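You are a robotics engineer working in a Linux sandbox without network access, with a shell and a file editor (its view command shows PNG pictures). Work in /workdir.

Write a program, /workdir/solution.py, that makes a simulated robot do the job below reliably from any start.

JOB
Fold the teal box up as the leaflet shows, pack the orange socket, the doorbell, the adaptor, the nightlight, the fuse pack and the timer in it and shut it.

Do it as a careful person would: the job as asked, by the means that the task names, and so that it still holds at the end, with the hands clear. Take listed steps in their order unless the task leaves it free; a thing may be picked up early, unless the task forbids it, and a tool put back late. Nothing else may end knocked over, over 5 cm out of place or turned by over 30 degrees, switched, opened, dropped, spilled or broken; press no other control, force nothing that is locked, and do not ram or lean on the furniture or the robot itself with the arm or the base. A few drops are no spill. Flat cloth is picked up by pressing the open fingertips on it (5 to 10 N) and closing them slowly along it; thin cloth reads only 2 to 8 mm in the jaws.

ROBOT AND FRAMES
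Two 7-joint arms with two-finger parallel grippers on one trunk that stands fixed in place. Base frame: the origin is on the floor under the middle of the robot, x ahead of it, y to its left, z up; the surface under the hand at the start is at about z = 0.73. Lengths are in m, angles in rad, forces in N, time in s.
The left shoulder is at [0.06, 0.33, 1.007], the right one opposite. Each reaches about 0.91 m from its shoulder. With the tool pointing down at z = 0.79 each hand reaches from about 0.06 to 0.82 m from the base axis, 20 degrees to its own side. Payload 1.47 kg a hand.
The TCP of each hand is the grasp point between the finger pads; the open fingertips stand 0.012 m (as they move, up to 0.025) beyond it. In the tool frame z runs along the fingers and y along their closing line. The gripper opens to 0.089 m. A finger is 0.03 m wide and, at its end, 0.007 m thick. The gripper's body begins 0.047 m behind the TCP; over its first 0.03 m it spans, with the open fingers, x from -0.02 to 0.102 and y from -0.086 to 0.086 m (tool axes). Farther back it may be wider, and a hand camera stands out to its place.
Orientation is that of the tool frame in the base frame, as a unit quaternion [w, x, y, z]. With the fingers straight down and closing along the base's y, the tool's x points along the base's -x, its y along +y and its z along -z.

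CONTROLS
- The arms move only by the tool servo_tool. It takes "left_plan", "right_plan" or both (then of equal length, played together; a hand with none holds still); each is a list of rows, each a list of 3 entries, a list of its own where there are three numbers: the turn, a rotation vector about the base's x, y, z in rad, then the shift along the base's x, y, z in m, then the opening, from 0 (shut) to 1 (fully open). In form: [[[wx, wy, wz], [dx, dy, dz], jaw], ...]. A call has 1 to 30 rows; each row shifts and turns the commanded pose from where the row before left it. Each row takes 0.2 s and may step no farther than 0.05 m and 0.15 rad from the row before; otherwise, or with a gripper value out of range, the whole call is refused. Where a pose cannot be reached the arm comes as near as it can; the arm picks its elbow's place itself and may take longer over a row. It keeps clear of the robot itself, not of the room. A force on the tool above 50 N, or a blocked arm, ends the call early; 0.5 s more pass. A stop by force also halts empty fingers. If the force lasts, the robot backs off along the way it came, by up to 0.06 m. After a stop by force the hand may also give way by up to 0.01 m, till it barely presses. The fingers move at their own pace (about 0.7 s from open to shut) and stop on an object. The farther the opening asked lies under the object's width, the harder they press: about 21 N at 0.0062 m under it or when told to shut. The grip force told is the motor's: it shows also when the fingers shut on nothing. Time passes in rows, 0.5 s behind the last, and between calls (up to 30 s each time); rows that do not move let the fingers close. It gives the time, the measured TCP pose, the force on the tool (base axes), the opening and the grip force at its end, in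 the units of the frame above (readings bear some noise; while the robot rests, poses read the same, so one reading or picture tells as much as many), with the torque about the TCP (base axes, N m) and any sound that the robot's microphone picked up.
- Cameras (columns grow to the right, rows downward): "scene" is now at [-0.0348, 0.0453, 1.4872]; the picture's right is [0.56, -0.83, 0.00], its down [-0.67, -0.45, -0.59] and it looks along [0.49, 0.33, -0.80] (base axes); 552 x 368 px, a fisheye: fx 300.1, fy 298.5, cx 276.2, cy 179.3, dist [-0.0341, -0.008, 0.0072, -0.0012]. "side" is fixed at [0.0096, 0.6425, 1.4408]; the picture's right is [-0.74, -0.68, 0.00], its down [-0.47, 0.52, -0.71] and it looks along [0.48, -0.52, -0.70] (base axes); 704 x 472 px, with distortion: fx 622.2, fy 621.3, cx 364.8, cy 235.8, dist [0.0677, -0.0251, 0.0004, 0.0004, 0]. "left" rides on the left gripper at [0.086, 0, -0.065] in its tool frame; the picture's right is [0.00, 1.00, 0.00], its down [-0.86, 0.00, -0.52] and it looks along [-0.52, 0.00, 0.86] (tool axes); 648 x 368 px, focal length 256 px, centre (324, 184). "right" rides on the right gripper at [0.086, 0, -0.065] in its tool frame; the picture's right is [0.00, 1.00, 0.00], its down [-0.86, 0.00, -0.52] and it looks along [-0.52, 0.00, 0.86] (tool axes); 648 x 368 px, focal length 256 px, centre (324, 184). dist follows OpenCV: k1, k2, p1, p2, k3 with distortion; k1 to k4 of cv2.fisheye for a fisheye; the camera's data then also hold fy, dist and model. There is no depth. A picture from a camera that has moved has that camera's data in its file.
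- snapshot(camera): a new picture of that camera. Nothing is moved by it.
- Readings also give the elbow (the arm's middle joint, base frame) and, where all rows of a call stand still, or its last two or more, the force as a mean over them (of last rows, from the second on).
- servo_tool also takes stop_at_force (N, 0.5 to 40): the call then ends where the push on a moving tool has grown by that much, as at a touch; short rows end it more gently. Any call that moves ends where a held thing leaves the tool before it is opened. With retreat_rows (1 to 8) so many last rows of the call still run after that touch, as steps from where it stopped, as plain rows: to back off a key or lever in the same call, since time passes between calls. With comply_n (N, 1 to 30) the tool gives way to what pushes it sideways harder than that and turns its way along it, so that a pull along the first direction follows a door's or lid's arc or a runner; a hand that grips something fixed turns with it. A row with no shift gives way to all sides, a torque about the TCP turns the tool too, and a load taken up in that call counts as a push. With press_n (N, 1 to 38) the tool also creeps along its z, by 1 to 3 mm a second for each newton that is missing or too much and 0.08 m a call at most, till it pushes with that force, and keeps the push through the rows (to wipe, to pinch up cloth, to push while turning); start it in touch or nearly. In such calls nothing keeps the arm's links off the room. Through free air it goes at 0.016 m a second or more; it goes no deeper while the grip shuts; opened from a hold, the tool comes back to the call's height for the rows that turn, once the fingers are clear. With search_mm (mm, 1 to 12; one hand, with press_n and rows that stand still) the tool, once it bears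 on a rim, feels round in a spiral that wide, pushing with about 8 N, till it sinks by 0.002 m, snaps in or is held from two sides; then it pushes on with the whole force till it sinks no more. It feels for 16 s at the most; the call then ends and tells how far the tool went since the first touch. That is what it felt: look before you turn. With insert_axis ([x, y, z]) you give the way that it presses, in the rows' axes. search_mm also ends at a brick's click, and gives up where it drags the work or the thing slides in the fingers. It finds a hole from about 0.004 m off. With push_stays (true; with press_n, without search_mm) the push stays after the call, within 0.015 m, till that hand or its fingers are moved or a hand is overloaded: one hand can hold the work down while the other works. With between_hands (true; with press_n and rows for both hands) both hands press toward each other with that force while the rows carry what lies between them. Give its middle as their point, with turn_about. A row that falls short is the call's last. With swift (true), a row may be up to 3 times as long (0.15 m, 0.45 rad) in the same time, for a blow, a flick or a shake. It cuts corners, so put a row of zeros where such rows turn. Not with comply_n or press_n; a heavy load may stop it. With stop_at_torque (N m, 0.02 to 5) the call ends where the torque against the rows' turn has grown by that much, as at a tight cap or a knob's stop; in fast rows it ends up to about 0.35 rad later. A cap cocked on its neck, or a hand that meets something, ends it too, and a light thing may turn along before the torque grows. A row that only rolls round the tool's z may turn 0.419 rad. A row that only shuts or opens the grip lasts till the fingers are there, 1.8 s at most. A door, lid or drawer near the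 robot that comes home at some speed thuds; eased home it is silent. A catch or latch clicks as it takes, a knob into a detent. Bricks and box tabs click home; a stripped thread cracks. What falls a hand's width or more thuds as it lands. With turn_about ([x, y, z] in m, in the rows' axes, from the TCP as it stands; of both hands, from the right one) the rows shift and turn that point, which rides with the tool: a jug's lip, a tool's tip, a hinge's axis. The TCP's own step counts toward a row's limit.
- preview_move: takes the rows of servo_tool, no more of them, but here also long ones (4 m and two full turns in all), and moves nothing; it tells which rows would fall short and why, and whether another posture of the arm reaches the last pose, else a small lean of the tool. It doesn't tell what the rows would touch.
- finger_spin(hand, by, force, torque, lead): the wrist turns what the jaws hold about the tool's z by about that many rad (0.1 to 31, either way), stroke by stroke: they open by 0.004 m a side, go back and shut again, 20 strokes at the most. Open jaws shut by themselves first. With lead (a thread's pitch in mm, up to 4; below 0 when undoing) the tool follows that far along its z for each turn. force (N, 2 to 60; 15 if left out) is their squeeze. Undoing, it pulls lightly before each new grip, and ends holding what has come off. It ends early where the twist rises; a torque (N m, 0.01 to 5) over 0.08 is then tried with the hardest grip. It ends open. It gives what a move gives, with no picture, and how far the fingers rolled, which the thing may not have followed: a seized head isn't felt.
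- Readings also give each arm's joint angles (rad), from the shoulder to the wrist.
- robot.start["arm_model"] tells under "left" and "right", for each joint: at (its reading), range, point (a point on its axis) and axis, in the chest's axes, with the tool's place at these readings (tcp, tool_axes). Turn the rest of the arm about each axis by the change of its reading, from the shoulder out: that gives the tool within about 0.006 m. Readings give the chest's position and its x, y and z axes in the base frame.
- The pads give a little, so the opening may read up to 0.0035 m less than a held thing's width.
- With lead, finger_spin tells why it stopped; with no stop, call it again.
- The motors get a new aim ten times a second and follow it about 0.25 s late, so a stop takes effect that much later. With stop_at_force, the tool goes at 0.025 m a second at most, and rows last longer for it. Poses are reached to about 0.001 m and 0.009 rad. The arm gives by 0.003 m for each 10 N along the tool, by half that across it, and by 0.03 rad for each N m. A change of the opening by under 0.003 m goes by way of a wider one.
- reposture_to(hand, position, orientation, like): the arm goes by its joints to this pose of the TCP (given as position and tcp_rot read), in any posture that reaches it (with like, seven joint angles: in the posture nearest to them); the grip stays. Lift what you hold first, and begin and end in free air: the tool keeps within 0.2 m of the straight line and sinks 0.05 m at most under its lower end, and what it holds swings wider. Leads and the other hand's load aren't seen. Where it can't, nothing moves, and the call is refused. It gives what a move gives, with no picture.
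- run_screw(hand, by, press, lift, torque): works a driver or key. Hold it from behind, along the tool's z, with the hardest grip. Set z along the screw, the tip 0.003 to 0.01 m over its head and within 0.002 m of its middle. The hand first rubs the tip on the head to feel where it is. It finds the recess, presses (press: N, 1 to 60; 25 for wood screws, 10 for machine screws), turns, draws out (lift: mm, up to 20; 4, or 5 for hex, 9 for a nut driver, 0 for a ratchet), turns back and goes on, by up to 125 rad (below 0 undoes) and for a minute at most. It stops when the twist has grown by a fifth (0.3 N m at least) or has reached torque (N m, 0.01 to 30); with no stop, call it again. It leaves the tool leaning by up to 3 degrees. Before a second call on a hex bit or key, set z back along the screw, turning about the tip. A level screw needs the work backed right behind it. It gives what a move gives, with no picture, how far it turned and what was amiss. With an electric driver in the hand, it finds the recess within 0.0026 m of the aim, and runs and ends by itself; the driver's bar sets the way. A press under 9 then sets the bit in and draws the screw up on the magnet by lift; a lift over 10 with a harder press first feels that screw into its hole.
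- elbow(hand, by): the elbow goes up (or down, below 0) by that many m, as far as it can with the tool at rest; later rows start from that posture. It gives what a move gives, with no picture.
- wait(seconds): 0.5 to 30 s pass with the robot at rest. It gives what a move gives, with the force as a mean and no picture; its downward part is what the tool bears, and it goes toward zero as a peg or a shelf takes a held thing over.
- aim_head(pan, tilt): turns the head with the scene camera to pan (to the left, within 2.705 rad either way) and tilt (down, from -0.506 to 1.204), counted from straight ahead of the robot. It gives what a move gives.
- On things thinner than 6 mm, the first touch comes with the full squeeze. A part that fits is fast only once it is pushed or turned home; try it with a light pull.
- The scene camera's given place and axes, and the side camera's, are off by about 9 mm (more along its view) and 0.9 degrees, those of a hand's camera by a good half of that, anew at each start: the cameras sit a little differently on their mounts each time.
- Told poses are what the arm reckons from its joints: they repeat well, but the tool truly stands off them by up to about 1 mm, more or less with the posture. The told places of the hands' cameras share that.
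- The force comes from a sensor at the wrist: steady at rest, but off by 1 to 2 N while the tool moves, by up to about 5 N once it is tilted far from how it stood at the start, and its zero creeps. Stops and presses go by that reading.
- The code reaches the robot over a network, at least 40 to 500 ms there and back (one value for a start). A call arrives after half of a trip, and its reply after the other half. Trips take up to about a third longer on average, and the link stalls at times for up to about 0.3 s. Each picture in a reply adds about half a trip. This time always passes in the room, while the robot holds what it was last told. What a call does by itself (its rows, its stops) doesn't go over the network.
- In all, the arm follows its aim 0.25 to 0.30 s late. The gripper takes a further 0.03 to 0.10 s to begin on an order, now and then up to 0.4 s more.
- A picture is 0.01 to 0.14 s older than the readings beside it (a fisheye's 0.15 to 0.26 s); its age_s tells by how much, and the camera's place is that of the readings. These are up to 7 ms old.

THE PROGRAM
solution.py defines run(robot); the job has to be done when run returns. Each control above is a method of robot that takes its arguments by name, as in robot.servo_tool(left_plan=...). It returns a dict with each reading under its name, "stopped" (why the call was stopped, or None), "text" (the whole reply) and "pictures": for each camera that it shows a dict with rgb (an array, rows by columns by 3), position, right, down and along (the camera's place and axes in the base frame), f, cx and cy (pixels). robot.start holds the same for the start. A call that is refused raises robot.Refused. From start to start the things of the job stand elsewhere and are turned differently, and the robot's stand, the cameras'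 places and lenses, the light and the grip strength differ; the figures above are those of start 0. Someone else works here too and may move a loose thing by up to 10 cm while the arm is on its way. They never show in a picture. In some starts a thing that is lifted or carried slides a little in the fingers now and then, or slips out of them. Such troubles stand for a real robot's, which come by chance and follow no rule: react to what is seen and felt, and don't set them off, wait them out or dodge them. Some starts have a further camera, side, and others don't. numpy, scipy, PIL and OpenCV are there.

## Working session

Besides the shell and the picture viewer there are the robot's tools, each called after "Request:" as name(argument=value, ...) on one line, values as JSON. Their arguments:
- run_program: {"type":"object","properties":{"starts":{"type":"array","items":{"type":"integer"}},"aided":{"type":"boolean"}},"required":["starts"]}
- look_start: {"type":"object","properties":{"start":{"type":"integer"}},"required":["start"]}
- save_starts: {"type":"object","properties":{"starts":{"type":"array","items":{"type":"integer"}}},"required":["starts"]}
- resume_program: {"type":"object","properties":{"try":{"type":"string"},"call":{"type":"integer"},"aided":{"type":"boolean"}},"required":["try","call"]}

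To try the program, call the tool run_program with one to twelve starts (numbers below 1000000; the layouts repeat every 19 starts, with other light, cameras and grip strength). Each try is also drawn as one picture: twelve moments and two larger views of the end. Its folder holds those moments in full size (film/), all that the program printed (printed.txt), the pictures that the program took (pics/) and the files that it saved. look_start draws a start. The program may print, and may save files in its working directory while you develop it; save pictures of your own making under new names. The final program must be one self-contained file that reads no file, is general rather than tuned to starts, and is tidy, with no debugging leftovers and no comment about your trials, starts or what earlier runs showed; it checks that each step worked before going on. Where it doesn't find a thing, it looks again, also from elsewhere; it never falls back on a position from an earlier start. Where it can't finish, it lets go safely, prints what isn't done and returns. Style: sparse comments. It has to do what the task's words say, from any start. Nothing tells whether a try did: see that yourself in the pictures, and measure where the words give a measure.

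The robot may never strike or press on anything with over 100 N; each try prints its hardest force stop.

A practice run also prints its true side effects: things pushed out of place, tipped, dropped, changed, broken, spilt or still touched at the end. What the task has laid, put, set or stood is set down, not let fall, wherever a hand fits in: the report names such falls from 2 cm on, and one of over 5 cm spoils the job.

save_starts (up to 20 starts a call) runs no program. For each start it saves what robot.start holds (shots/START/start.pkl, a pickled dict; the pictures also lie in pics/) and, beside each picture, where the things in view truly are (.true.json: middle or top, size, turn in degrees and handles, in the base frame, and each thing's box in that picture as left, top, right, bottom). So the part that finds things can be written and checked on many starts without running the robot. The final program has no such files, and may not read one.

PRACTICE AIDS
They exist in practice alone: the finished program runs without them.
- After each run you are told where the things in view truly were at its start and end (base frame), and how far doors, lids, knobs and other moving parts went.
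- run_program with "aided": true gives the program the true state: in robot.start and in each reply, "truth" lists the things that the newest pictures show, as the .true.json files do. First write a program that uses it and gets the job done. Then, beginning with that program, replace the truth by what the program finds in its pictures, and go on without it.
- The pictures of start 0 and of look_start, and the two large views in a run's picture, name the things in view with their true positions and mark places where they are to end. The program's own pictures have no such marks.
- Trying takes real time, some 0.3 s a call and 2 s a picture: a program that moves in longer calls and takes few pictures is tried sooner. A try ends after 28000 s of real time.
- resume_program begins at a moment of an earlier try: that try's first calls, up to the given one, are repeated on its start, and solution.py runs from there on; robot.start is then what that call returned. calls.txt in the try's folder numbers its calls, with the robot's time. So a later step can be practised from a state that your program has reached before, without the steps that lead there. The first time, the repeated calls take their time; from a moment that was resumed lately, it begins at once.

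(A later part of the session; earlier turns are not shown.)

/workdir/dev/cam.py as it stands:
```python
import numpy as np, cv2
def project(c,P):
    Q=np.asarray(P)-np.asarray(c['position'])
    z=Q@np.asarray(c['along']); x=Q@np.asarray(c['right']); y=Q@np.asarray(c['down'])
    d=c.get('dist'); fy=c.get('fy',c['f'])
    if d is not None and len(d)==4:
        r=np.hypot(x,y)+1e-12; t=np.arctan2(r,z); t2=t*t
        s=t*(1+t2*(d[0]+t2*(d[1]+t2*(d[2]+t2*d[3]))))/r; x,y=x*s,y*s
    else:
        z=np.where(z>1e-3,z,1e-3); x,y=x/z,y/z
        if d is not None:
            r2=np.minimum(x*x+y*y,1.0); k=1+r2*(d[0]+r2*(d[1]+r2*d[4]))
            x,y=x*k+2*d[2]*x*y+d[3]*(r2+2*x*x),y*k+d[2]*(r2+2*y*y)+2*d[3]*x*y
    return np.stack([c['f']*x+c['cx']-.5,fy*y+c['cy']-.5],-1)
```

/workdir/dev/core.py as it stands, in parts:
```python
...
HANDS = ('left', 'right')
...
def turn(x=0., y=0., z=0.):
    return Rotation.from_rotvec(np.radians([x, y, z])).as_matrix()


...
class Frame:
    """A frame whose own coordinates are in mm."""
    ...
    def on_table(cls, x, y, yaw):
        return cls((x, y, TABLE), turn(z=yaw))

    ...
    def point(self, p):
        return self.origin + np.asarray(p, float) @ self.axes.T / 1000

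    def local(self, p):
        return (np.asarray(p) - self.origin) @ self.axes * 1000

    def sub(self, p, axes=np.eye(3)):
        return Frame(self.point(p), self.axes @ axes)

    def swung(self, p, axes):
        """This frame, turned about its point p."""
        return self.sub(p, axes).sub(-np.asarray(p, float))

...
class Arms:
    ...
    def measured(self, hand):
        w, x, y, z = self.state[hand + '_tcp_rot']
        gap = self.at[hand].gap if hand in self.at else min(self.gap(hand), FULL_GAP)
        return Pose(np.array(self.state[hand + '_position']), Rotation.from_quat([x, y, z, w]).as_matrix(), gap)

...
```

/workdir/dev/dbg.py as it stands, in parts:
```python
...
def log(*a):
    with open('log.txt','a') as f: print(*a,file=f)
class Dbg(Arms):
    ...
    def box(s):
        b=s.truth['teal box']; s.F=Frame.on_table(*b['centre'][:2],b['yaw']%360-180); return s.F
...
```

```bash
cd /workdir
cat > tmp/o2.py <<'E'
import sys; sys.path.insert(0,'dev')
from cam import *
import pickle
sh=pickle.load(open('runs/039_start2/shots.pkl','rb'))
ims=[cv2.cvtColor(c['rgb'],cv2.COLOR_RGB2BGR) for t,h,c,p,tr in sh]
cv2.imwrite('tmp/a.png',np.vstack([np.hstack(ims[i:i+2]) for i in range(0,8,2)]))
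E
python3 tmp/o2.py
```

```text
(no output)
```

View /workdir/tmp/a.png

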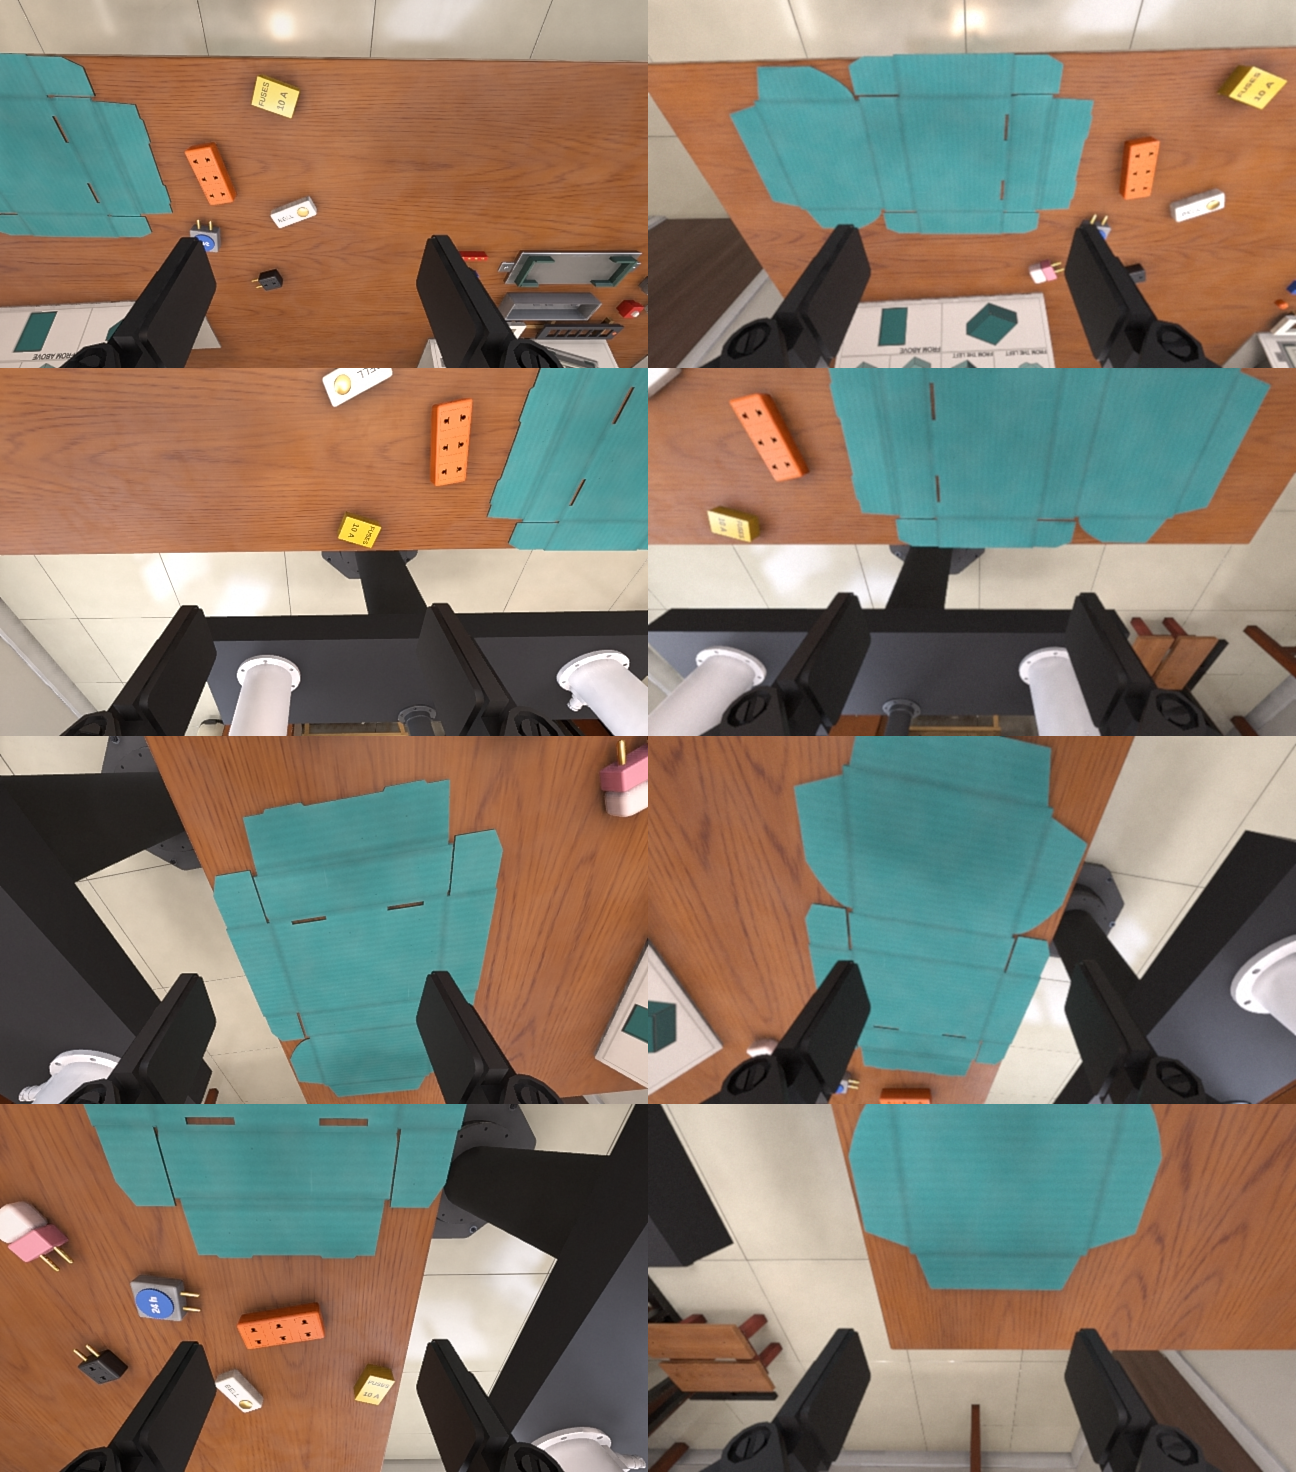

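```bash
cd /workdir && cat > dev/see.py <<'E'


def sample(image, uv):
    flat = uv.reshape(-1, 2).astype(np.float32)
    rows = np.resize(flat, (len(flat) // 1024 + 1, 1024, 2))
    values = cv2.remap(image, rows, None, cv2.INTER_LINEAR)
    return values.reshape(-1)[:len(flat)].reshape(uv.shape[:-1])


def unit(v):
    return v / (np.linalg.norm(v, axis=-1, keepdims=True) + 1e-12)


def disc(size):
    return cv2.getStructuringElement(cv2.MORPH_ELLIPSE, (size, size))


class View:
    """A hand camera's picture. `mount` corrects the told place of the camera, in mm and degrees."""

    def __init__(self, hand, picture, mount):
        self.hand, self.f, self.centre = hand, picture['f'], np.array([picture['cx'], picture['cy']]) - 0.5
        self.told = Frame(picture['position'], np.stack([picture[k] for k in ('right', 'down', 'along')], 1))
        self.remount(mount)
        self.rgb = cv2.GaussianBlur(picture['rgb'].astype(np.float32), (0, 0), 0.6)
        r, g, b = cv2.split(self.rgb)
        self.green = g - r
        self.teal = np.minimum(g - r, 2 * (1.25 * g - b)) / (g + r + 12)
        dark = (self.rgb.max(2) < 62) & (self.teal < 0.08)
        thick = cv2.morphologyEx(dark.astype(np.uint8), cv2.MORPH_OPEN, disc(9))
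        self.clear = cv2.erode(1 - thick, disc(9), borderValue=0).astype(np.float32)

    def remount(self, mount):
        self.eye = self.told.sub(mount[:3], turn(*mount[3:]))

    def pixels(self, points):
        p = self.eye.local(points)
        return self.centre + self.f * p[..., :2] / np.maximum(p[..., 2:], 1)

    def edges(self, uv, outward, reach, level, inside):
        """How far along `outward` the picture `level` drops from a place that `inside` accepts; nan for none."""
        steps = np.arange(-reach - 2, reach + 2.1, 0.5)
        line = uv[:, None] + outward[:, None] * steps[:, None]
        values, within = sample(level, line), sample(inside, line)
        drop = np.pad(values[:, :-2] - values[:, 2:], ((0, 0), (1, 1)))
        peak = (drop >= np.roll(drop, 1, 1)) & (drop > np.roll(drop, -1, 1)) & (drop > 0)
        peak &= (np.roll(within, 4, 1) > 0) & (np.minimum(np.roll(within, -2, 1), np.roll(within, -4, 1)) < 0)
        peak &= np.abs(steps) <= reach
        best = np.argmax(peak * drop / (1 + (steps / reach) ** 2 * 2), 1)
        k = np.arange(len(uv))
        before, top, after = (drop[k, np.clip(best + d, 0, len(steps) - 1)] for d in (-1, 0, 1))
        offset = steps[best] + 0.25 * (after - before) / np.maximum(2 * top - before - after, 1e-6)
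        return np.where(peak.any(1), offset, np.nan)


def mirrored(half):
    return half + [(-u, v) for u, v in half[::-1]]


def panels():
    """name: (parent, direction in which it leaves its hinge, outline on the flat blank from the hinge on)"""
    table = {'base': (None, None, mirrored([(91.5, -74), (91.5, 74.5)])),
             'front': ('base', (0, 1), mirrored([(92.8, 74.5), (92.8, 123.5)])),
             'top': ('front', (0, 1), mirrored([(90, 123.5), (90, 129.5)])),
             'inner': ('top', (0, 1), mirrored([(89, 129.5), (86, 176)])),
             'back': ('base', (0, -1), mirrored([(90.7, -74), (90.7, -123)])),
             'lid': ('back', (0, -1), mirrored([(87, -123), (87, -261)])),
             'flap': ('lid', (0, -1), mirrored([(82, -261), (70, -301)]))}
    wing = [(0, 8), (9, 10), (16, 15), (23, 22), (33, 34), (41, 52), (41, 116), (0, 131)]
    for su in (1, -1):
        table['side', su] = 'base', (su, 0), [(su * u, v) for u, v in ((91.5, -71), (140, -71), (140, 71), (91.5, 71))]
        table['wing', su] = 'lid', (su, 0), [(su * (87 + r), -123 - s) for r, s in wing]
        for sv, tip in ((1, 129), (-1, 126)):
            outline = (93.5, 71), (93.5, tip), (129, tip), (138, tip - 19), (138, 71)
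            table['ear', su, sv] = ('side', su), (0, sv), [(su * u, sv * v) for u, v in outline]
    return table


class Panel:
    def __init__(self, name, parent, away, outline):
        self.parent, self.corners = parent, np.array(outline, float)
        self.hinge = np.array([*outline[0], 1.5])
        self.axis = np.array([away[1], -away[0], 0.]) if parent else None
        sides = np.roll(self.corners, -1, 0) - self.corners
        self.normals = unit(sides[:, ::-1] * (1, -1))
        self.normals *= np.sign(np.sum(self.normals * (self.corners - self.corners.mean(0)), 1))[:, None]
        self.bounds = np.sum(self.normals * self.corners, 1)
        rim = [(*(corner + side * t), 1.5, *normal, 0)
               for corner, side, normal, length in zip(self.corners, sides, self.normals, np.linalg.norm(sides, axis=1))
               for t in np.linspace(0, 1, int(length / 5) + 2)[1:-1]]
        self.rim, self.out = np.array(rim)[:, :3], np.array(rim)[:, 3:]
        if name == 'inner':
            self.rim[(self.out[:, 1] > 0.9) & (abs(abs(self.rim[:, 0]) - 49.5) < 16.5), 1] += 3
        grid = np.mgrid[-135:136:18, -297:176:18].reshape(2, -1).T
        self.spots = np.array([(*p, 1.5) for p in grid[self.holds(grid, 3)]]).reshape(-1, 3)

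    def holds(self, points, margin=0.):
        return np.all(points[:, :2] @ self.normals.T <= self.bounds - margin, 1)


PANELS = {name: Panel(name, *rest) for name, rest in panels().items()}
for _panel in PANELS.values():
    _beyond = _panel.rim + 0.4 * _panel.out
    _panel.cut = ~np.any([other.holds(_beyond) for other in PANELS.values()], 0)


class Card:
    """The box at some stage of folding: the frame of its base and the angle of each panel to its parent."""

    def __init__(self, box, angles=None):
        self.box, self.angles = box, {**dict.fromkeys(PANELS, 0.), **(angles or {})}
        self.frames = {}
        for name, panel in PANELS.items():
            parent = self.frames.get(panel.parent, box)
            angle = self.angles[name]
            self.frames[name] = parent.swung(panel.hinge, turn(*panel.axis * angle)) if angle else parent

    def bent(self, angles):
        return Card(self.box, {**self.angles, **angles})

    def moved(self, u, v, yaw):
        return Card(self.box.sub((u, v, 0), turn(z=yaw)), self.angles)

    def hits(self, eye, points):
        """Where each ray from the eye first meets a panel, as a share of the way to its point."""
        first = np.full(len(points), np.inf)
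        for name, frame in self.frames.items():
            start = frame.local(eye)
            ray = frame.local(points) - start
            t = ((3 if start[2] > 1.5 else 0) - start[2]) / np.where(ray[:, 2] == 0, 1e-9, ray[:, 2])
            met = (t > 0) & (t < first) & PANELS[name].holds(start + t[:, None] * ray)
            first[met] = t[met]
        return first

    def outline(self, view):
        """The rim points at which teal should end in this view: panel, place on it, pixel and way out."""
        eye, parts = view.eye.origin, []
        for name, frame in self.frames.items():
            panel, seen_from = PANELS[name], frame.local(eye)
            face = np.array([0, 0, np.sign(seen_from[2] - 1.5) * 1.5])
            rim, out, along = panel.rim + face, panel.out, np.cross(panel.out, (0, 0, 1))
            lit = panel.cut & (np.sum(unit(seen_from - rim) * out, 1) > 0.35)
            probes = frame.point(np.stack([rim, rim + along, rim - 4 * out, rim + 2.5 * out, rim - 1.5 * face]))
            parts.append((np.full(len(rim), list(PANELS).index(name)), rim, lit, probes.transpose(1, 0, 2)))
        owner, rim, lit, probes = (np.concatenate(part) for part in zip(*parts))
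        uv, ahead, inner = (view.pixels(probes[:, k]) for k in range(3))
        outward = unit((ahead - uv)[:, ::-1] * (1, -1))
        depth = np.sum((uv - inner) * outward, 1)
        outward *= np.sign(depth)[:, None]
        on_face, within, beyond, strip = (self.hits(eye, probes[:, k]) for k in (0, 2, 3, 4))
        used = (abs(depth) > 1.2) & (sample(view.clear, uv) > 0.9) & (on_face > 0.995) & (within > 0.995)
        used &= np.isinf(beyond) | (lit & (strip > 0.999))
        return owner[used], rim[used], uv[used], outward[used]

    def places(self, owner, rim):
        frames = list(self.frames.values())
        origins, axes = np.array([f.origin for f in frames]), np.array([f.axes for f in frames])
        return origins[owner] + np.einsum('nij,nj->ni', axes[owner], rim) / 1000

    def match(self, view, reach):
        owner, rim, uv, outward = self.outline(view)
        if not len(owner):
            return owner, rim, uv, outward, np.zeros(0)
        return owner, rim, uv, outward, view.edges(uv, outward, reach, view.green, view.teal - 0.16)

    def support(self, views, names=PANELS, reach=2):
        """How many of the expected rim points of these panels are seen, and how many are expected."""
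        wanted = [list(PANELS).index(name) for name in names]
        offsets = np.concatenate([m[4][np.isin(m[0], wanted)] for m in (self.match(v, reach) for v in views)])
        return np.sum(np.isfinite(offsets)), len(offsets)

    def fitted(self, views, free=(), mounts=None, reaches=(10, 5, 3)):
        """Fits the place, the angles named in `free` and, if given, the cameras' mounts."""
        hands, free = list(mounts or ()), list(free)

        def build(x):
            for view in views if hands else ():
                view.remount(x[3 + len(free):].reshape(-1, 6)[hands.index(view.hand)])
            return self.moved(*x[:3]).bent(dict(zip(free, x[3:])))

        def errors(x):
            card = build(x)
            parts = [np.sum((view.pixels(card.places(owner, rim)) - uv) * outward, 1) - offset
                     for view, (owner, rim, uv, outward, offset) in zip(views, matches)]
            return np.concatenate(parts + [(x - first) / spread])

        x = np.concatenate([np.zeros(3), [self.angles[name] for name in free], *(mounts[hand] for hand in hands)])
        first = np.concatenate([x[:3 + len(free)], np.zeros(6 * len(hands))])
        spread = np.array([50.] * 3 + [15.] * len(free) + [6, 6, 10, 0.6, 0.6, 0.6] * len(hands))
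        for reach in reaches:
            card = build(x)
            matches = [[part[np.isfinite(m[4])] for part in m] for m in (card.match(view, reach) for view in views)]
            x = least_squares(errors, x, loss='cauchy', f_scale=reach / 4, max_nfev=12, ftol=1e-4, x_scale='jac').x
        for k, hand in enumerate(hands):
            mounts[hand] = x[3 + len(free):].reshape(-1, 6)[k]
        return build(x)

    def scanned(self, views, name, angles):
        """The card with this panel at that of the angles which the views bear out best."""
        family = [name]
        for other, panel in PANELS.items():
            family += [other] if panel.parent in family else []

        def merit(card):
            seen, expected = card.support(views, family, 3)
            return seen - 0.5 * expected
        return max((self.bent({name: angle}) for angle in angles), key=merit)

    def searched(self, views, span, swing):
        """The place within span mm and swing degrees at which the card covers the teal in the views best."""
        faces = np.concatenate([self.frames[name].point(panel.spots) for name, panel in PANELS.items()])
        around = np.concatenate([self.frames[name].point((panel.rim + 9 * panel.out)[::2])
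                                 for name, panel in PANELS.items()])
        shifts = np.mgrid[-span:span:17j, -span:span:17j, 0:1].reshape(3, -1).T
        yaws, best = np.linspace(-swing, swing, 2 * int(swing / 6 + 3) + 1), []
        sets = []
        for view in views:
            ring = around[np.isinf(self.hits(view.eye.origin, around))]
            signs = np.concatenate([np.ones(len(faces)), -np.ones(len(ring))])
            level = np.clip((view.teal - 0.16) * 10, -1, 1) * view.clear
            sets.append((view, self.box.local(np.concatenate([faces, ring])), signs, cv2.blur(level, (5, 5))))
        for yaw in yaws:
            merit = sum(sample(level, view.pixels(self.box.point(points @ turn(z=yaw).T + shifts[:, None]))) @ signs
                        for view, points, signs, level in sets)
            best.append((merit.max(), *shifts[merit.argmax(), :2], yaw))
        return self.moved(*max(best)[1:])
E
cat > tmp/t1.py <<'E'
import sys,pickle,time
exec(open('dev/core.py').read()+open('dev/see.py').read())
np.set_printoptions(precision=2,suppress=True,linewidth=200)
res={}
for s in (0,2,5,16):
    sh=pickle.load(open(f'runs/039_start{s}/shots.pkl','rb'))
    views=[View(h,c,np.zeros(6)) for t,h,c,p,tr in sh]
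    T={t['name']:t for x in sh for t in x[4]}
    t0=time.time()
    card=Card(Frame.on_table(.45,-.1,0)).searched(views[:2],160,180); print('coarse',card.box.origin,card.box.yaw,time.time()-t0)
    card=card.searched(views[:2],24,6); print('coarse',card.box.origin*1000,card.box.yaw,time.time()-t0)
    for sel in ([0,1,2,3,4,5,6,7],[0,1,2,3,4,5],[0,1,4,5,6,7],[0,1,4,5]):
        m={h:np.zeros(6) for h in HANDS}; vs=[views[i] for i in sel]; t0=time.time()
        c=card.fitted(vs,mounts=m,reaches=(14,8,4,2))
        print(s,sel,c.box.origin*1000,round(c.box.yaw,2),m['left'],m['right'],c.support(vs),round(time.time()-t0,1))
        if len(sel)==8:
            for v in vs:
                o,rim,uv,out,off=c.match(v,5)
                # px -> mm
                P=c.places(o,rim)
                for k in range(len(o)):
                    if np.isfinite(off[k]):
                        pn=list(PANELS.values())[o[k]]; i=np.argmin(np.linalg.norm(pn.rim[:,:2]-rim[k,:2],axis=1))
                        d=(v.pixels(c.box.point(rim[k]+pn.out[i]))-uv[k])@out[k]
                        if d>0.6: res.setdefault((str(list(PANELS)[o[k]]),tuple(pn.out[i,:2].round(2))),[]).append((rim[k,0],rim[k,1],off[k]/d))
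    print('   truth',T['teal box']['centre'],T['teal box']['yaw'])
for k,v in sorted(res.items()):
    v=np.array(v); t=v[:,:2]@np.array([-k[1][1],k[1][0]]); o=np.argsort(t); q=np.array_split(o,3)
    print(k[0],np.array(k[1]),len(v),[ (v[i,:2].mean(0).round(0).tolist(),round(float(np.median(v[i,2])),1)) for i in q if len(i)])
E
python3 tmp/t1.py
```

```text
coarse [0.37 0.04 0.73] -5.4545454545454675 2.4039387702941895
coarse [364.31  43.56 730.  ] -5.4545454545454675 2.6792986392974854
0 [0, 1, 2, 3, 4, 5, 6, 7] [359.73  38.32 730.  ] -6.41 [-3.35  2.83  1.67  0.48 -0.32  0.52] [ -2.34  -2.62 -12.02   0.28  -0.13   0.19] (np.int64(1620), 1685) 0.7
0 [0, 1, 2, 3, 4, 5] [359.94  38.31 730.  ] -6.46 [-2.86  3.4   1.45  0.56 -0.35  0.51] [ -2.33  -2.35 -11.94   0.31  -0.16   0.25] (np.int64(1431), 1470) 0.5
0 [0, 1, 4, 5, 6, 7] [359.62  38.69 730.  ] -6.4 [-3.63  2.2   1.5   0.43 -0.31  0.52] [ -2.25  -3.52 -12.18   0.16  -0.1    0.2 ] (np.int64(1068), 1089) 0.5
0 [0, 1, 4, 5] [359.85  38.05 730.  ] -6.5 [-2.78  3.59  1.52  0.55 -0.4   0.57] [ -1.44  -2.09 -12.22   0.34  -0.27   0.2 ] (np.int64(860), 875) 0.4
   truth [0.36, 0.038, 0.731] 174.0
coarse [ 0.47 -0.18  0.73] 0.0 1.5922296047210693
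coarse [ 482. -195.  730.] -1.5000000000000002 1.7835419178009033
2 [0, 1, 2, 3, 4, 5, 6, 7] [ 482.64 -192.01  730.  ] -0.84 [4.36 3.6  1.25 0.49 0.17 0.37] [ 3.05  3.73 -1.8  -0.59 -0.57 -0.03] (np.int64(1386), 1446) 1.1
2 [0, 1, 2, 3, 4, 5] [ 482.84 -192.15  730.  ] -0.87 [4.91 4.22 1.19 0.57 0.12 0.34] [ 2.74  4.33 -1.59 -0.53 -0.54 -0.  ] (np.int64(1217), 1255) 1.9
2 [0, 1, 4, 5, 6, 7] [ 482.08 -191.31  730.  ] -0.8 [ 4.77  2.96  1.16  0.48 -0.02  0.35] [ 2.08  2.72 -2.73 -0.66 -0.33 -0.06] (np.int64(1110), 1162) 0.5
2 [0, 1, 4, 5] [ 483.19 -192.59  730.  ] -0.86 [5.43 3.84 1.74 0.46 0.1  0.36] [ 1.41  5.95 -1.87 -0.35 -0.41  0.01] (np.int64(924), 972) 0.4
   truth [0.483, -0.193, 0.731] 179.0
coarse [ 0.47 -0.22  0.73] 32.72727272727272 1.5780694484710693
coarse [ 460.81 -222.34  730.  ] 32.72727272727272 1.755577802658081
5 [0, 1, 2, 3, 4, 5, 6, 7] [ 458.1  -227.29  730.  ] 32.11 [ -4.56  -2.73 -12.96  -0.78   0.42   0.21] [ -0.43  -4.5  -11.59  -0.19   0.51   0.17] (np.int64(1564), 1617) 0.9
5 [0, 1, 2, 3, 4, 5] [ 458.54 -227.58  730.  ] 32.26 [ -4.11  -0.38 -13.76  -0.48   0.4    0.13] [ -1.2   -2.69 -11.39   0.02   0.59   0.06] (np.int64(1393), 1410) 0.5
5 [0, 1, 4, 5, 6, 7] [ 457.95 -227.56  730.  ] 32.13 [ -3.81  -3.59 -12.46  -0.93   0.25   0.17] [ -0.65  -4.61 -11.72  -0.16   0.53   0.1 ] (np.int64(1244), 1290) 0.5
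5 [0, 1, 4, 5] [ 458.69 -227.59  730.  ] 32.27 [ -3.44  -1.22 -13.38  -0.6    0.31   0.08] [ -1.52  -2.19 -11.59   0.06   0.63   0.09] (np.int64(1064), 1083) 0.6
   truth [0.459, -0.228, 0.731] -148.0
coarse [0.41 0.02 0.73] 27.272727272727252 1.4499177932739258
coarse [407.33  18.63 730.  ] 25.77272727272725 1.63606595993042
16 [0, 1, 2, 3, 4, 5, 6, 7] [401.64  20.52 730.  ] 26.17 [-3.65 -5.21 -4.52  0.02  0.48 -0.  ] [ 1.2  -0.86 -7.49 -0.01 -0.31  0.28] (np.int64(1651), 1854) 0.7
16 [0, 1, 2, 3, 4, 5] [401.77  20.78 730.  ] 26.2 [-3.58 -5.64 -4.42 -0.02  0.49 -0.05] [ 0.76  0.07 -7.49  0.09 -0.29  0.31] (np.int64(1497), 1634) 0.6
16 [0, 1, 4, 5, 6, 7] [401.47  20.25 730.  ] 26.2 [-5.62 -9.12 -4.56 -0.42  0.58 -0.09] [ 1.58 -0.63 -7.63  0.07 -0.37  0.3 ] (np.int64(1164), 1305) 0.5
16 [0, 1, 4, 5] [401.89  20.54 730.  ] 26.1 [-1.88 -4.21 -4.23  0.08  0.34  0.09] [ 1.31 -0.26 -7.53  0.08 -0.37  0.37] (np.int64(1012), 1103) 0.4
   truth [0.402, 0.021, 0.731] -154.0
('ear', -1, -1) [-1.  0.] 83 [([-138.0, -79.0], 0.1), ([-138.0, -89.0], 0.2), ([-138.0, -100.0], 0.2)]
('ear', -1, -1) [-0.9  -0.43] 44 [([-136.0, -112.0], 0.5), ([-133.0, -117.0], 0.0), ([-131.0, -121.0], 0.1)]
('ear', -1, -1) [-0. -1.] 95 [([-122.0, -126.0], 1.4), ([-112.0, -126.0], 1.4), ([-101.0, -126.0], 1.3)]
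('ear', -1, -1) [1. 0.] 149 [([-94.0, -116.0], -1.5), ([-94.0, -100.0], -1.5), ([-94.0, -83.0], -1.5)]
('ear', -1, 1) [-1. -0.] 69 [([-138.0, 102.0], 0.3), ([-138.0, 91.0], 0.3), ([-138.0, 79.0], 0.3)]
('ear', -1, 1) [-0.9   0.43] 47 [([-131.0, 124.0], 0.3), ([-134.0, 119.0], -0.0), ([-136.0, 115.0], 0.3)]
('ear', -1, 1) [0. 1.] 95 [([-101.0, 129.0], 1.2), ([-111.0, 129.0], 1.1), ([-121.0, 129.0], 1.2)]
('ear', -1, 1) [ 1. -0.] 14 [([-94.0, 124.0], -1.6), ([-94.0, 124.0], -1.2), ([-94.0, 124.0], -2.0)]
('ear', 1, -1) [-1. -0.] 141 [([94.0, -81.0], -1.5), ([94.0, -97.0], -1.5), ([94.0, -115.0], -1.4)]
('ear', 1, -1) [ 0. -1.] 83 [([101.0, -126.0], 1.2), ([112.0, -126.0], 1.1), ([122.0, -126.0], 1.4)]
('ear', 1, -1) [ 0.9  -0.43] 47 [([131.0, -121.0], 0.1), ([134.0, -116.0], 0.0), ([136.0, -112.0], 0.1)]
('ear', 1, -1) [ 1. -0.] 78 [([138.0, -99.0], 0.2), ([138.0, -89.0], 0.2), ([138.0, -79.0], 0.1)]
('ear', 1, 1) [-1.  0.] 12 [([94.0, 124.0], -1.6), ([94.0, 124.0], -1.0), ([94.0, 124.0], -1.1)]
('ear', 1, 1) [-0.  1.] 85 [([121.0, 129.0], 1.2), ([111.0, 129.0], 1.0), ([101.0, 129.0], 1.1)]
('ear', 1, 1) [0.9  0.43] 50 [([136.0, 115.0], 0.2), ([134.0, 119.0], 0.1), ([131.0, 124.0], -0.0)]
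('ear', 1, 1) [1. 0.] 114 [([138.0, 79.0], 0.1), ([138.0, 90.0], 0.2), ([138.0, 101.0], 0.1)]
('side', -1) [-1.  0.] 246 [([-140.0, 47.0], 0.1), ([-140.0, -4.0], 0.1), ([-140.0, -49.0], -0.0)]
('side', 1) [ 1. -0.] 363 [([140.0, -40.0], 0.0), ([140.0, 9.0], 0.1), ([140.0, 49.0], 0.1)]
('wing', -1) [-1. -0.] 156 [([-128.0, -187.0], -0.3), ([-128.0, -207.0], -0.4), ([-128.0, -227.0], -0.4)]
('wing', -1) [-0.91  0.41] 48 [([-122.0, -162.0], -0.8), ([-124.0, -166.0], -0.7), ([-126.0, -170.0], -0.3)]
('wing', -1) [-0.77  0.64] 52 [([-112.0, -148.0], 0.4), ([-115.0, -151.0], -0.2), ([-118.0, -154.0], -0.8)]
('wing', -1) [-0.71  0.71] 17 [([-106.0, -142.0], 0.3), ([-106.0, -142.0], 0.8), ([-106.0, -142.0], 1.4)]
('wing', -1) [-0.58  0.81] 14 [([-100.0, -136.0], 0.9), ([-100.0, -136.0], 0.7), ([-100.0, -136.0], 1.5)]
('wing', -1) [-0.34 -0.94] 96 [([-119.0, -242.0], -0.2), ([-107.0, -246.0], -0.0), ([-96.0, -251.0], 0.4)]
('wing', -1) [-0.22  0.98] 13 [([-92.0, -132.0], 1.2), ([-92.0, -132.0], 0.9), ([-92.0, -132.0], 1.9)]
('wing', 1) [0.22 0.98] 13 [([92.0, -132.0], 1.3), ([92.0, -132.0], 0.2), ([92.0, -132.0], 1.8)]
('wing', 1) [ 0.34 -0.94] 78 [([95.0, -251.0], 0.5), ([107.0, -247.0], -0.1), ([119.0, -242.0], -0.3)]
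('wing', 1) [0.58 0.81] 12 [([100.0, -136.0], 1.0), ([100.0, -136.0], 0.2), ([100.0, -136.0], 1.8)]
('wing', 1) [0.71 0.71] 11 [([106.0, -142.0], 1.4), ([106.0, -142.0], 0.1), ([106.0, -142.0], 1.3)]
('wing', 1) [0.77 0.64] 34 [([117.0, -154.0], -0.8), ([115.0, -151.0], 0.1), ([112.0, -148.0], 0.2)]
('wing', 1) [0.91 0.41] 40 [([126.0, -170.0], -0.2), ([124.0, -166.0], -0.4), ([122.0, -162.0], -0.8)]
('wing', 1) [1. 0.] 144 [([128.0, -227.0], -0.6), ([128.0, -207.0], -0.5), ([128.0, -187.0], -0.6)]
back [-1.  0.] 123 [([-91.0, -84.0], -0.0), ([-91.0, -99.0], 0.0), ([-91.0, -113.0], -0.0)]
back [1. 0.] 119 [([91.0, -112.0], -0.1), ([91.0, -97.0], -0.0), ([91.0, -83.0], -0.1)]
flap [-0.96 -0.29] 109 [([-79.0, -270.0], 0.3), ([-76.0, -281.0], 0.3), ([-73.0, -292.0], 0.4)]
flap [-0. -1.] 306 [([-47.0, -301.0], 0.7), ([-3.0, -301.0], 0.6), ([42.0, -301.0], 0.6)]
flap [ 0.96 -0.29] 92 [([73.0, -292.0], 0.2), ([76.0, -280.0], 0.2), ([80.0, -269.0], 0.0)]
inner [-1.    0.06] 129 [([-87.0, 166.0], -0.1), ([-88.0, 152.0], -0.2), ([-88.0, 139.0], -0.2)]
inner [0. 1.] 692 [([57.0, 178.0], 0.5), ([6.0, 176.0], 0.5), ([-50.0, 177.0], 1.0)]
inner [1.   0.06] 169 [([88.0, 139.0], -0.5), ([87.0, 154.0], -0.4), ([87.0, 167.0], -0.4)]
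lid [-1.  0.] 29 [([-87.0, -128.0], 0.2), ([-87.0, -192.0], 0.6), ([-87.0, -256.0], 0.8)]
lid [-0. -1.] 23 [([-82.0, -261.0], 0.8), ([-21.0, -261.0], 0.7), ([82.0, -261.0], 0.9)]
lid [1. 0.] 25 [([87.0, -256.0], 0.2), ([87.0, -176.0], 0.1), ([87.0, -128.0], 0.3)]
top [-1. -0.] 15 [([-90.0, 126.0], -1.2), ([-90.0, 126.0], -1.3), ([-90.0, 126.0], -1.4)]
top [ 1. -0.] 16 [([90.0, 126.0], -1.5), ([90.0, 126.0], -1.3), ([90.0, 126.0], -1.8)]
```

```bash
cd /workdir && python3 - <<'E'
s=open('dev/see.py').read()
s=s.replace("mirrored([(90, 123.5), (90, 129.5)])","mirrored([(88.7, 123.5), (88.7, 129.5)])").replace("[(89, 129.5), (86, 176)]","[(88.7, 129.5), (85.7, 176.5)]")
s=s.replace("[(87, -123), (87, -261)]","[(87, -123), (87, -261.6)]").replace("[(82, -261), (70, -301)]","[(82, -261.6), (70, -301.6)]")
s=s.replace("[(0, 8), (9, 10), (16, 15), (23, 22), (33, 34), (41, 52), (41, 116), (0, 131)]","[(0, 7), (9, 9), (16, 14), (23, 21), (32, 34), (40.5, 52), (40.5, 116), (0, 131.5)]")
s=s.replace("((1, 129), (-1, 126))","((1, 130.2), (-1, 127.3))").replace("(93.5, 71), (93.5, tip), (129, tip), (138, tip - 19), (138, 71)","(95, 71), (95, tip), (128.7, tip), (138.2, tip - 20), (138.2, 71)")
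open('dev/see.py','w').write(s)
E
cat > tmp/t2.py <<'E'
import sys,pickle,time,json
exec(open('dev/core.py').read()+open('dev/see.py').read())
np.set_printoptions(precision=2,suppress=True,linewidth=200)
names=['orange socket','doorbell','adaptor','nightlight','fuse pack','timer']
rows={}; wood=[]
def feat(rgb): 
    l=np.log(rgb+8); return np.stack([l[...,0]-l[...,1],l[...,2]-l[...,1],l[...,1]],-1)
tiles=[]
for s in range(19):
    st=pickle.load(open(f'shots/{s}/start.pkl','rb'))
    for h in HANDS:
        v=View(h,st['pictures'][h],np.zeros(6)); F=feat(v.rgb)
        w=(F[...,0]>0.25)&(F[...,0]<0.75)&(F[...,1]<-0.15)&(v.clear>0)
        W=np.median(F[w],0); lo,hi=np.percentile(F[w],[2,98],axis=0)
        print(s,h[0],'wood',W,lo-W,hi-W,end=' ')
        T={t['name']:t for t in json.load(open(f'shots/{s}/pics/000_{h}.true.json'))['things']}
        tl=v.teal[v.teal>0.2]; print('teal',np.percentile(tl,[5,50]) if len(tl) else '')
        for n in names:
            if n in T:
                uv=v.pixels(np.array(T[n]['centre'])).round().astype(int)
                if 32<uv[0]<616 and 32<uv[1]<336 and v.clear[uv[1],uv[0]]+(n=='adaptor')>0:
                    rows.setdefault(n,[]).append(v.rgb[uv[1]-32:uv[1]+32,uv[0]-32:uv[0]+32])
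out=np.zeros((6*64,20*64,3))
for i,n in enumerate(names):
    for j,t in enumerate(rows[n][:20]): out[i*64:i*64+64,j*64:j*64+64]=t
F=feat(out)
vis=np.vstack([out,np.dstack([(F[...,0]+.6)*150]*3),np.dstack([(F[...,1]+1.3)*130]*3)])
cv2.imwrite('tmp/a.png',cv2.resize(vis[...,::-1].clip(0,255).astype('u1'),None,fx=1.3,fy=1.3))
pickle.dump(out,open('tmp/tiles.pkl','wb'))
E
python3 tmp/t2.py
```

```text
0 l wood [ 0.44 -0.42  4.67] [-0.1  -0.15 -0.42] [0.08 0.18 0.21] teal [0.24 0.27]
0 r wood [ 0.45 -0.4   4.63] [-0.16 -0.15 -0.41] [0.06 0.2  0.3 ] teal [0.24 0.28]
1 l wood [ 0.44 -0.4   4.87] [-0.07 -0.16 -0.42] [0.08 0.14 0.14] teal [0.24 0.26]
1 r wood [ 0.46 -0.39  4.66] [-0.2  -0.18 -0.53] [0.07 0.2  0.22] teal [0.24 0.27]
2 l wood [ 0.44 -0.39  4.69] [-0.08 -0.16 -0.33] [0.07 0.12 0.17] teal [0.25 0.28]
2 r wood [ 0.43 -0.37  4.77] [-0.16 -0.15 -0.59] [0.05 0.2  0.15] teal [0.25 0.28]
3 l wood [ 0.54 -0.47  4.64] [-0.14 -0.17 -0.33] [0.08 0.16 0.17] teal [0.2  0.23]
3 r wood [ 0.43 -0.41  4.75] [-0.16 -0.12 -0.51] [0.06 0.22 0.25] teal [0.25 0.28]
4 l wood [ 0.44 -0.41  4.58] [-0.1  -0.14 -0.27] [0.07 0.16 0.18] teal [0.25 0.28]
4 r wood [ 0.43 -0.4   4.67] [-0.18 -0.14 -0.58] [0.06 0.23 0.2 ] teal [0.25 0.29]
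5 l wood [ 0.39 -0.37  4.79] [-0.06 -0.18 -0.35] [0.08 0.1  0.18] teal [0.26 0.29]
5 r wood [ 0.43 -0.39  4.66] [-0.16 -0.14 -0.66] [0.06 0.21 0.17] teal [0.25 0.28]
6 l wood [ 0.42 -0.39  4.56] [-0.09 -0.17 -0.4 ] [0.08 0.15 0.18] teal [0.25 0.29]
6 r wood [ 0.43 -0.37  4.71] [-0.1  -0.15 -0.35] [0.05 0.13 0.18] teal [0.25 0.29]
7 l wood [ 0.41 -0.44  4.82] [-0.11 -0.19 -0.39] [0.07 0.12 0.15] teal [0.21 0.27]
7 r wood [ 0.41 -0.4   4.65] [-0.13 -0.13 -0.48] [0.06 0.19 0.16] teal [0.26 0.29]
8 l wood [ 0.44 -0.4   4.8 ] [-0.08 -0.16 -0.31] [0.07 0.15 0.16] teal [0.24 0.27]
8 r wood [ 0.4  -0.38  4.74] [-0.11 -0.13 -0.36] [0.05 0.17 0.22] teal [0.26 0.3 ]
9 l wood [ 0.43 -0.39  4.71] [-0.08 -0.17 -0.38] [0.08 0.14 0.18] teal [0.24 0.27]
9 r wood [ 0.43 -0.37  4.56] [-0.1  -0.15 -0.37] [0.07 0.15 0.34] teal [0.26 0.29]
10 l wood [ 0.43 -0.4   4.68] [-0.09 -0.16 -0.28] [0.07 0.14 0.15] teal [0.25 0.28]
10 r wood [ 0.44 -0.39  4.73] [-0.18 -0.14 -0.7 ] [0.06 0.22 0.22] teal [0.24 0.28]
11 l wood [ 0.45 -0.42  4.72] [-0.09 -0.16 -0.38] [0.08 0.15 0.16] teal [0.23 0.27]
11 r wood [ 0.43 -0.38  4.75] [-0.17 -0.12 -0.55] [0.05 0.21 0.16] teal [0.24 0.28]
12 l wood [ 0.4  -0.4   4.65] [-0.07 -0.16 -0.33] [0.07 0.13 0.2 ] teal [0.26 0.29]
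12 r wood [ 0.42 -0.42  4.66] [-0.15 -0.11 -0.43] [0.06 0.21 0.23] teal [0.26 0.29]
13 l wood [ 0.46 -0.41  4.61] [-0.07 -0.16 -0.33] [0.07 0.14 0.18] teal [0.23 0.27]
13 r wood [ 0.46 -0.39  4.66] [-0.2  -0.12 -0.52] [0.06 0.22 0.22] teal [0.24 0.27]
14 l wood [ 0.41 -0.4   4.75] [-0.08 -0.17 -0.34] [0.08 0.14 0.18] teal [0.25 0.29]
14 r wood [ 0.49 -0.45  4.91] [-0.2  -0.14 -0.53] [0.05 0.22 0.24] teal [0.22 0.25]
15 l wood [ 0.4  -0.38  4.75] [-0.06 -0.17 -0.32] [0.08 0.12 0.12] teal [0.22 0.27]
15 r wood [ 0.46 -0.36  4.56] [-0.18 -0.16 -0.46] [0.06 0.18 0.16] teal [0.24 0.27]
16 l wood [ 0.39 -0.41  4.71] [-0.07 -0.15 -0.4 ] [0.09 0.14 0.14] teal [0.25 0.29]
16 r wood [ 0.44 -0.41  4.65] [-0.18 -0.14 -0.58] [0.07 0.23 0.29] teal [0.24 0.28]
17 l wood [ 0.41 -0.39  4.73] [-0.07 -0.16 -0.37] [0.08 0.13 0.18] teal [0.25 0.28]
17 r wood [ 0.48 -0.42  4.81] [-0.2  -0.13 -0.47] [0.06 0.21 0.23] teal [0.22 0.25]
18 l wood [ 0.45 -0.44  4.67] [-0.06 -0.16 -0.33] [0.08 0.13 0.17] teal [0.23 0.26]
18 r wood [ 0.44 -0.41  4.82] [-0.18 -0.11 -0.54] [0.06 0.21 0.39] teal [0.25 0.28]
```

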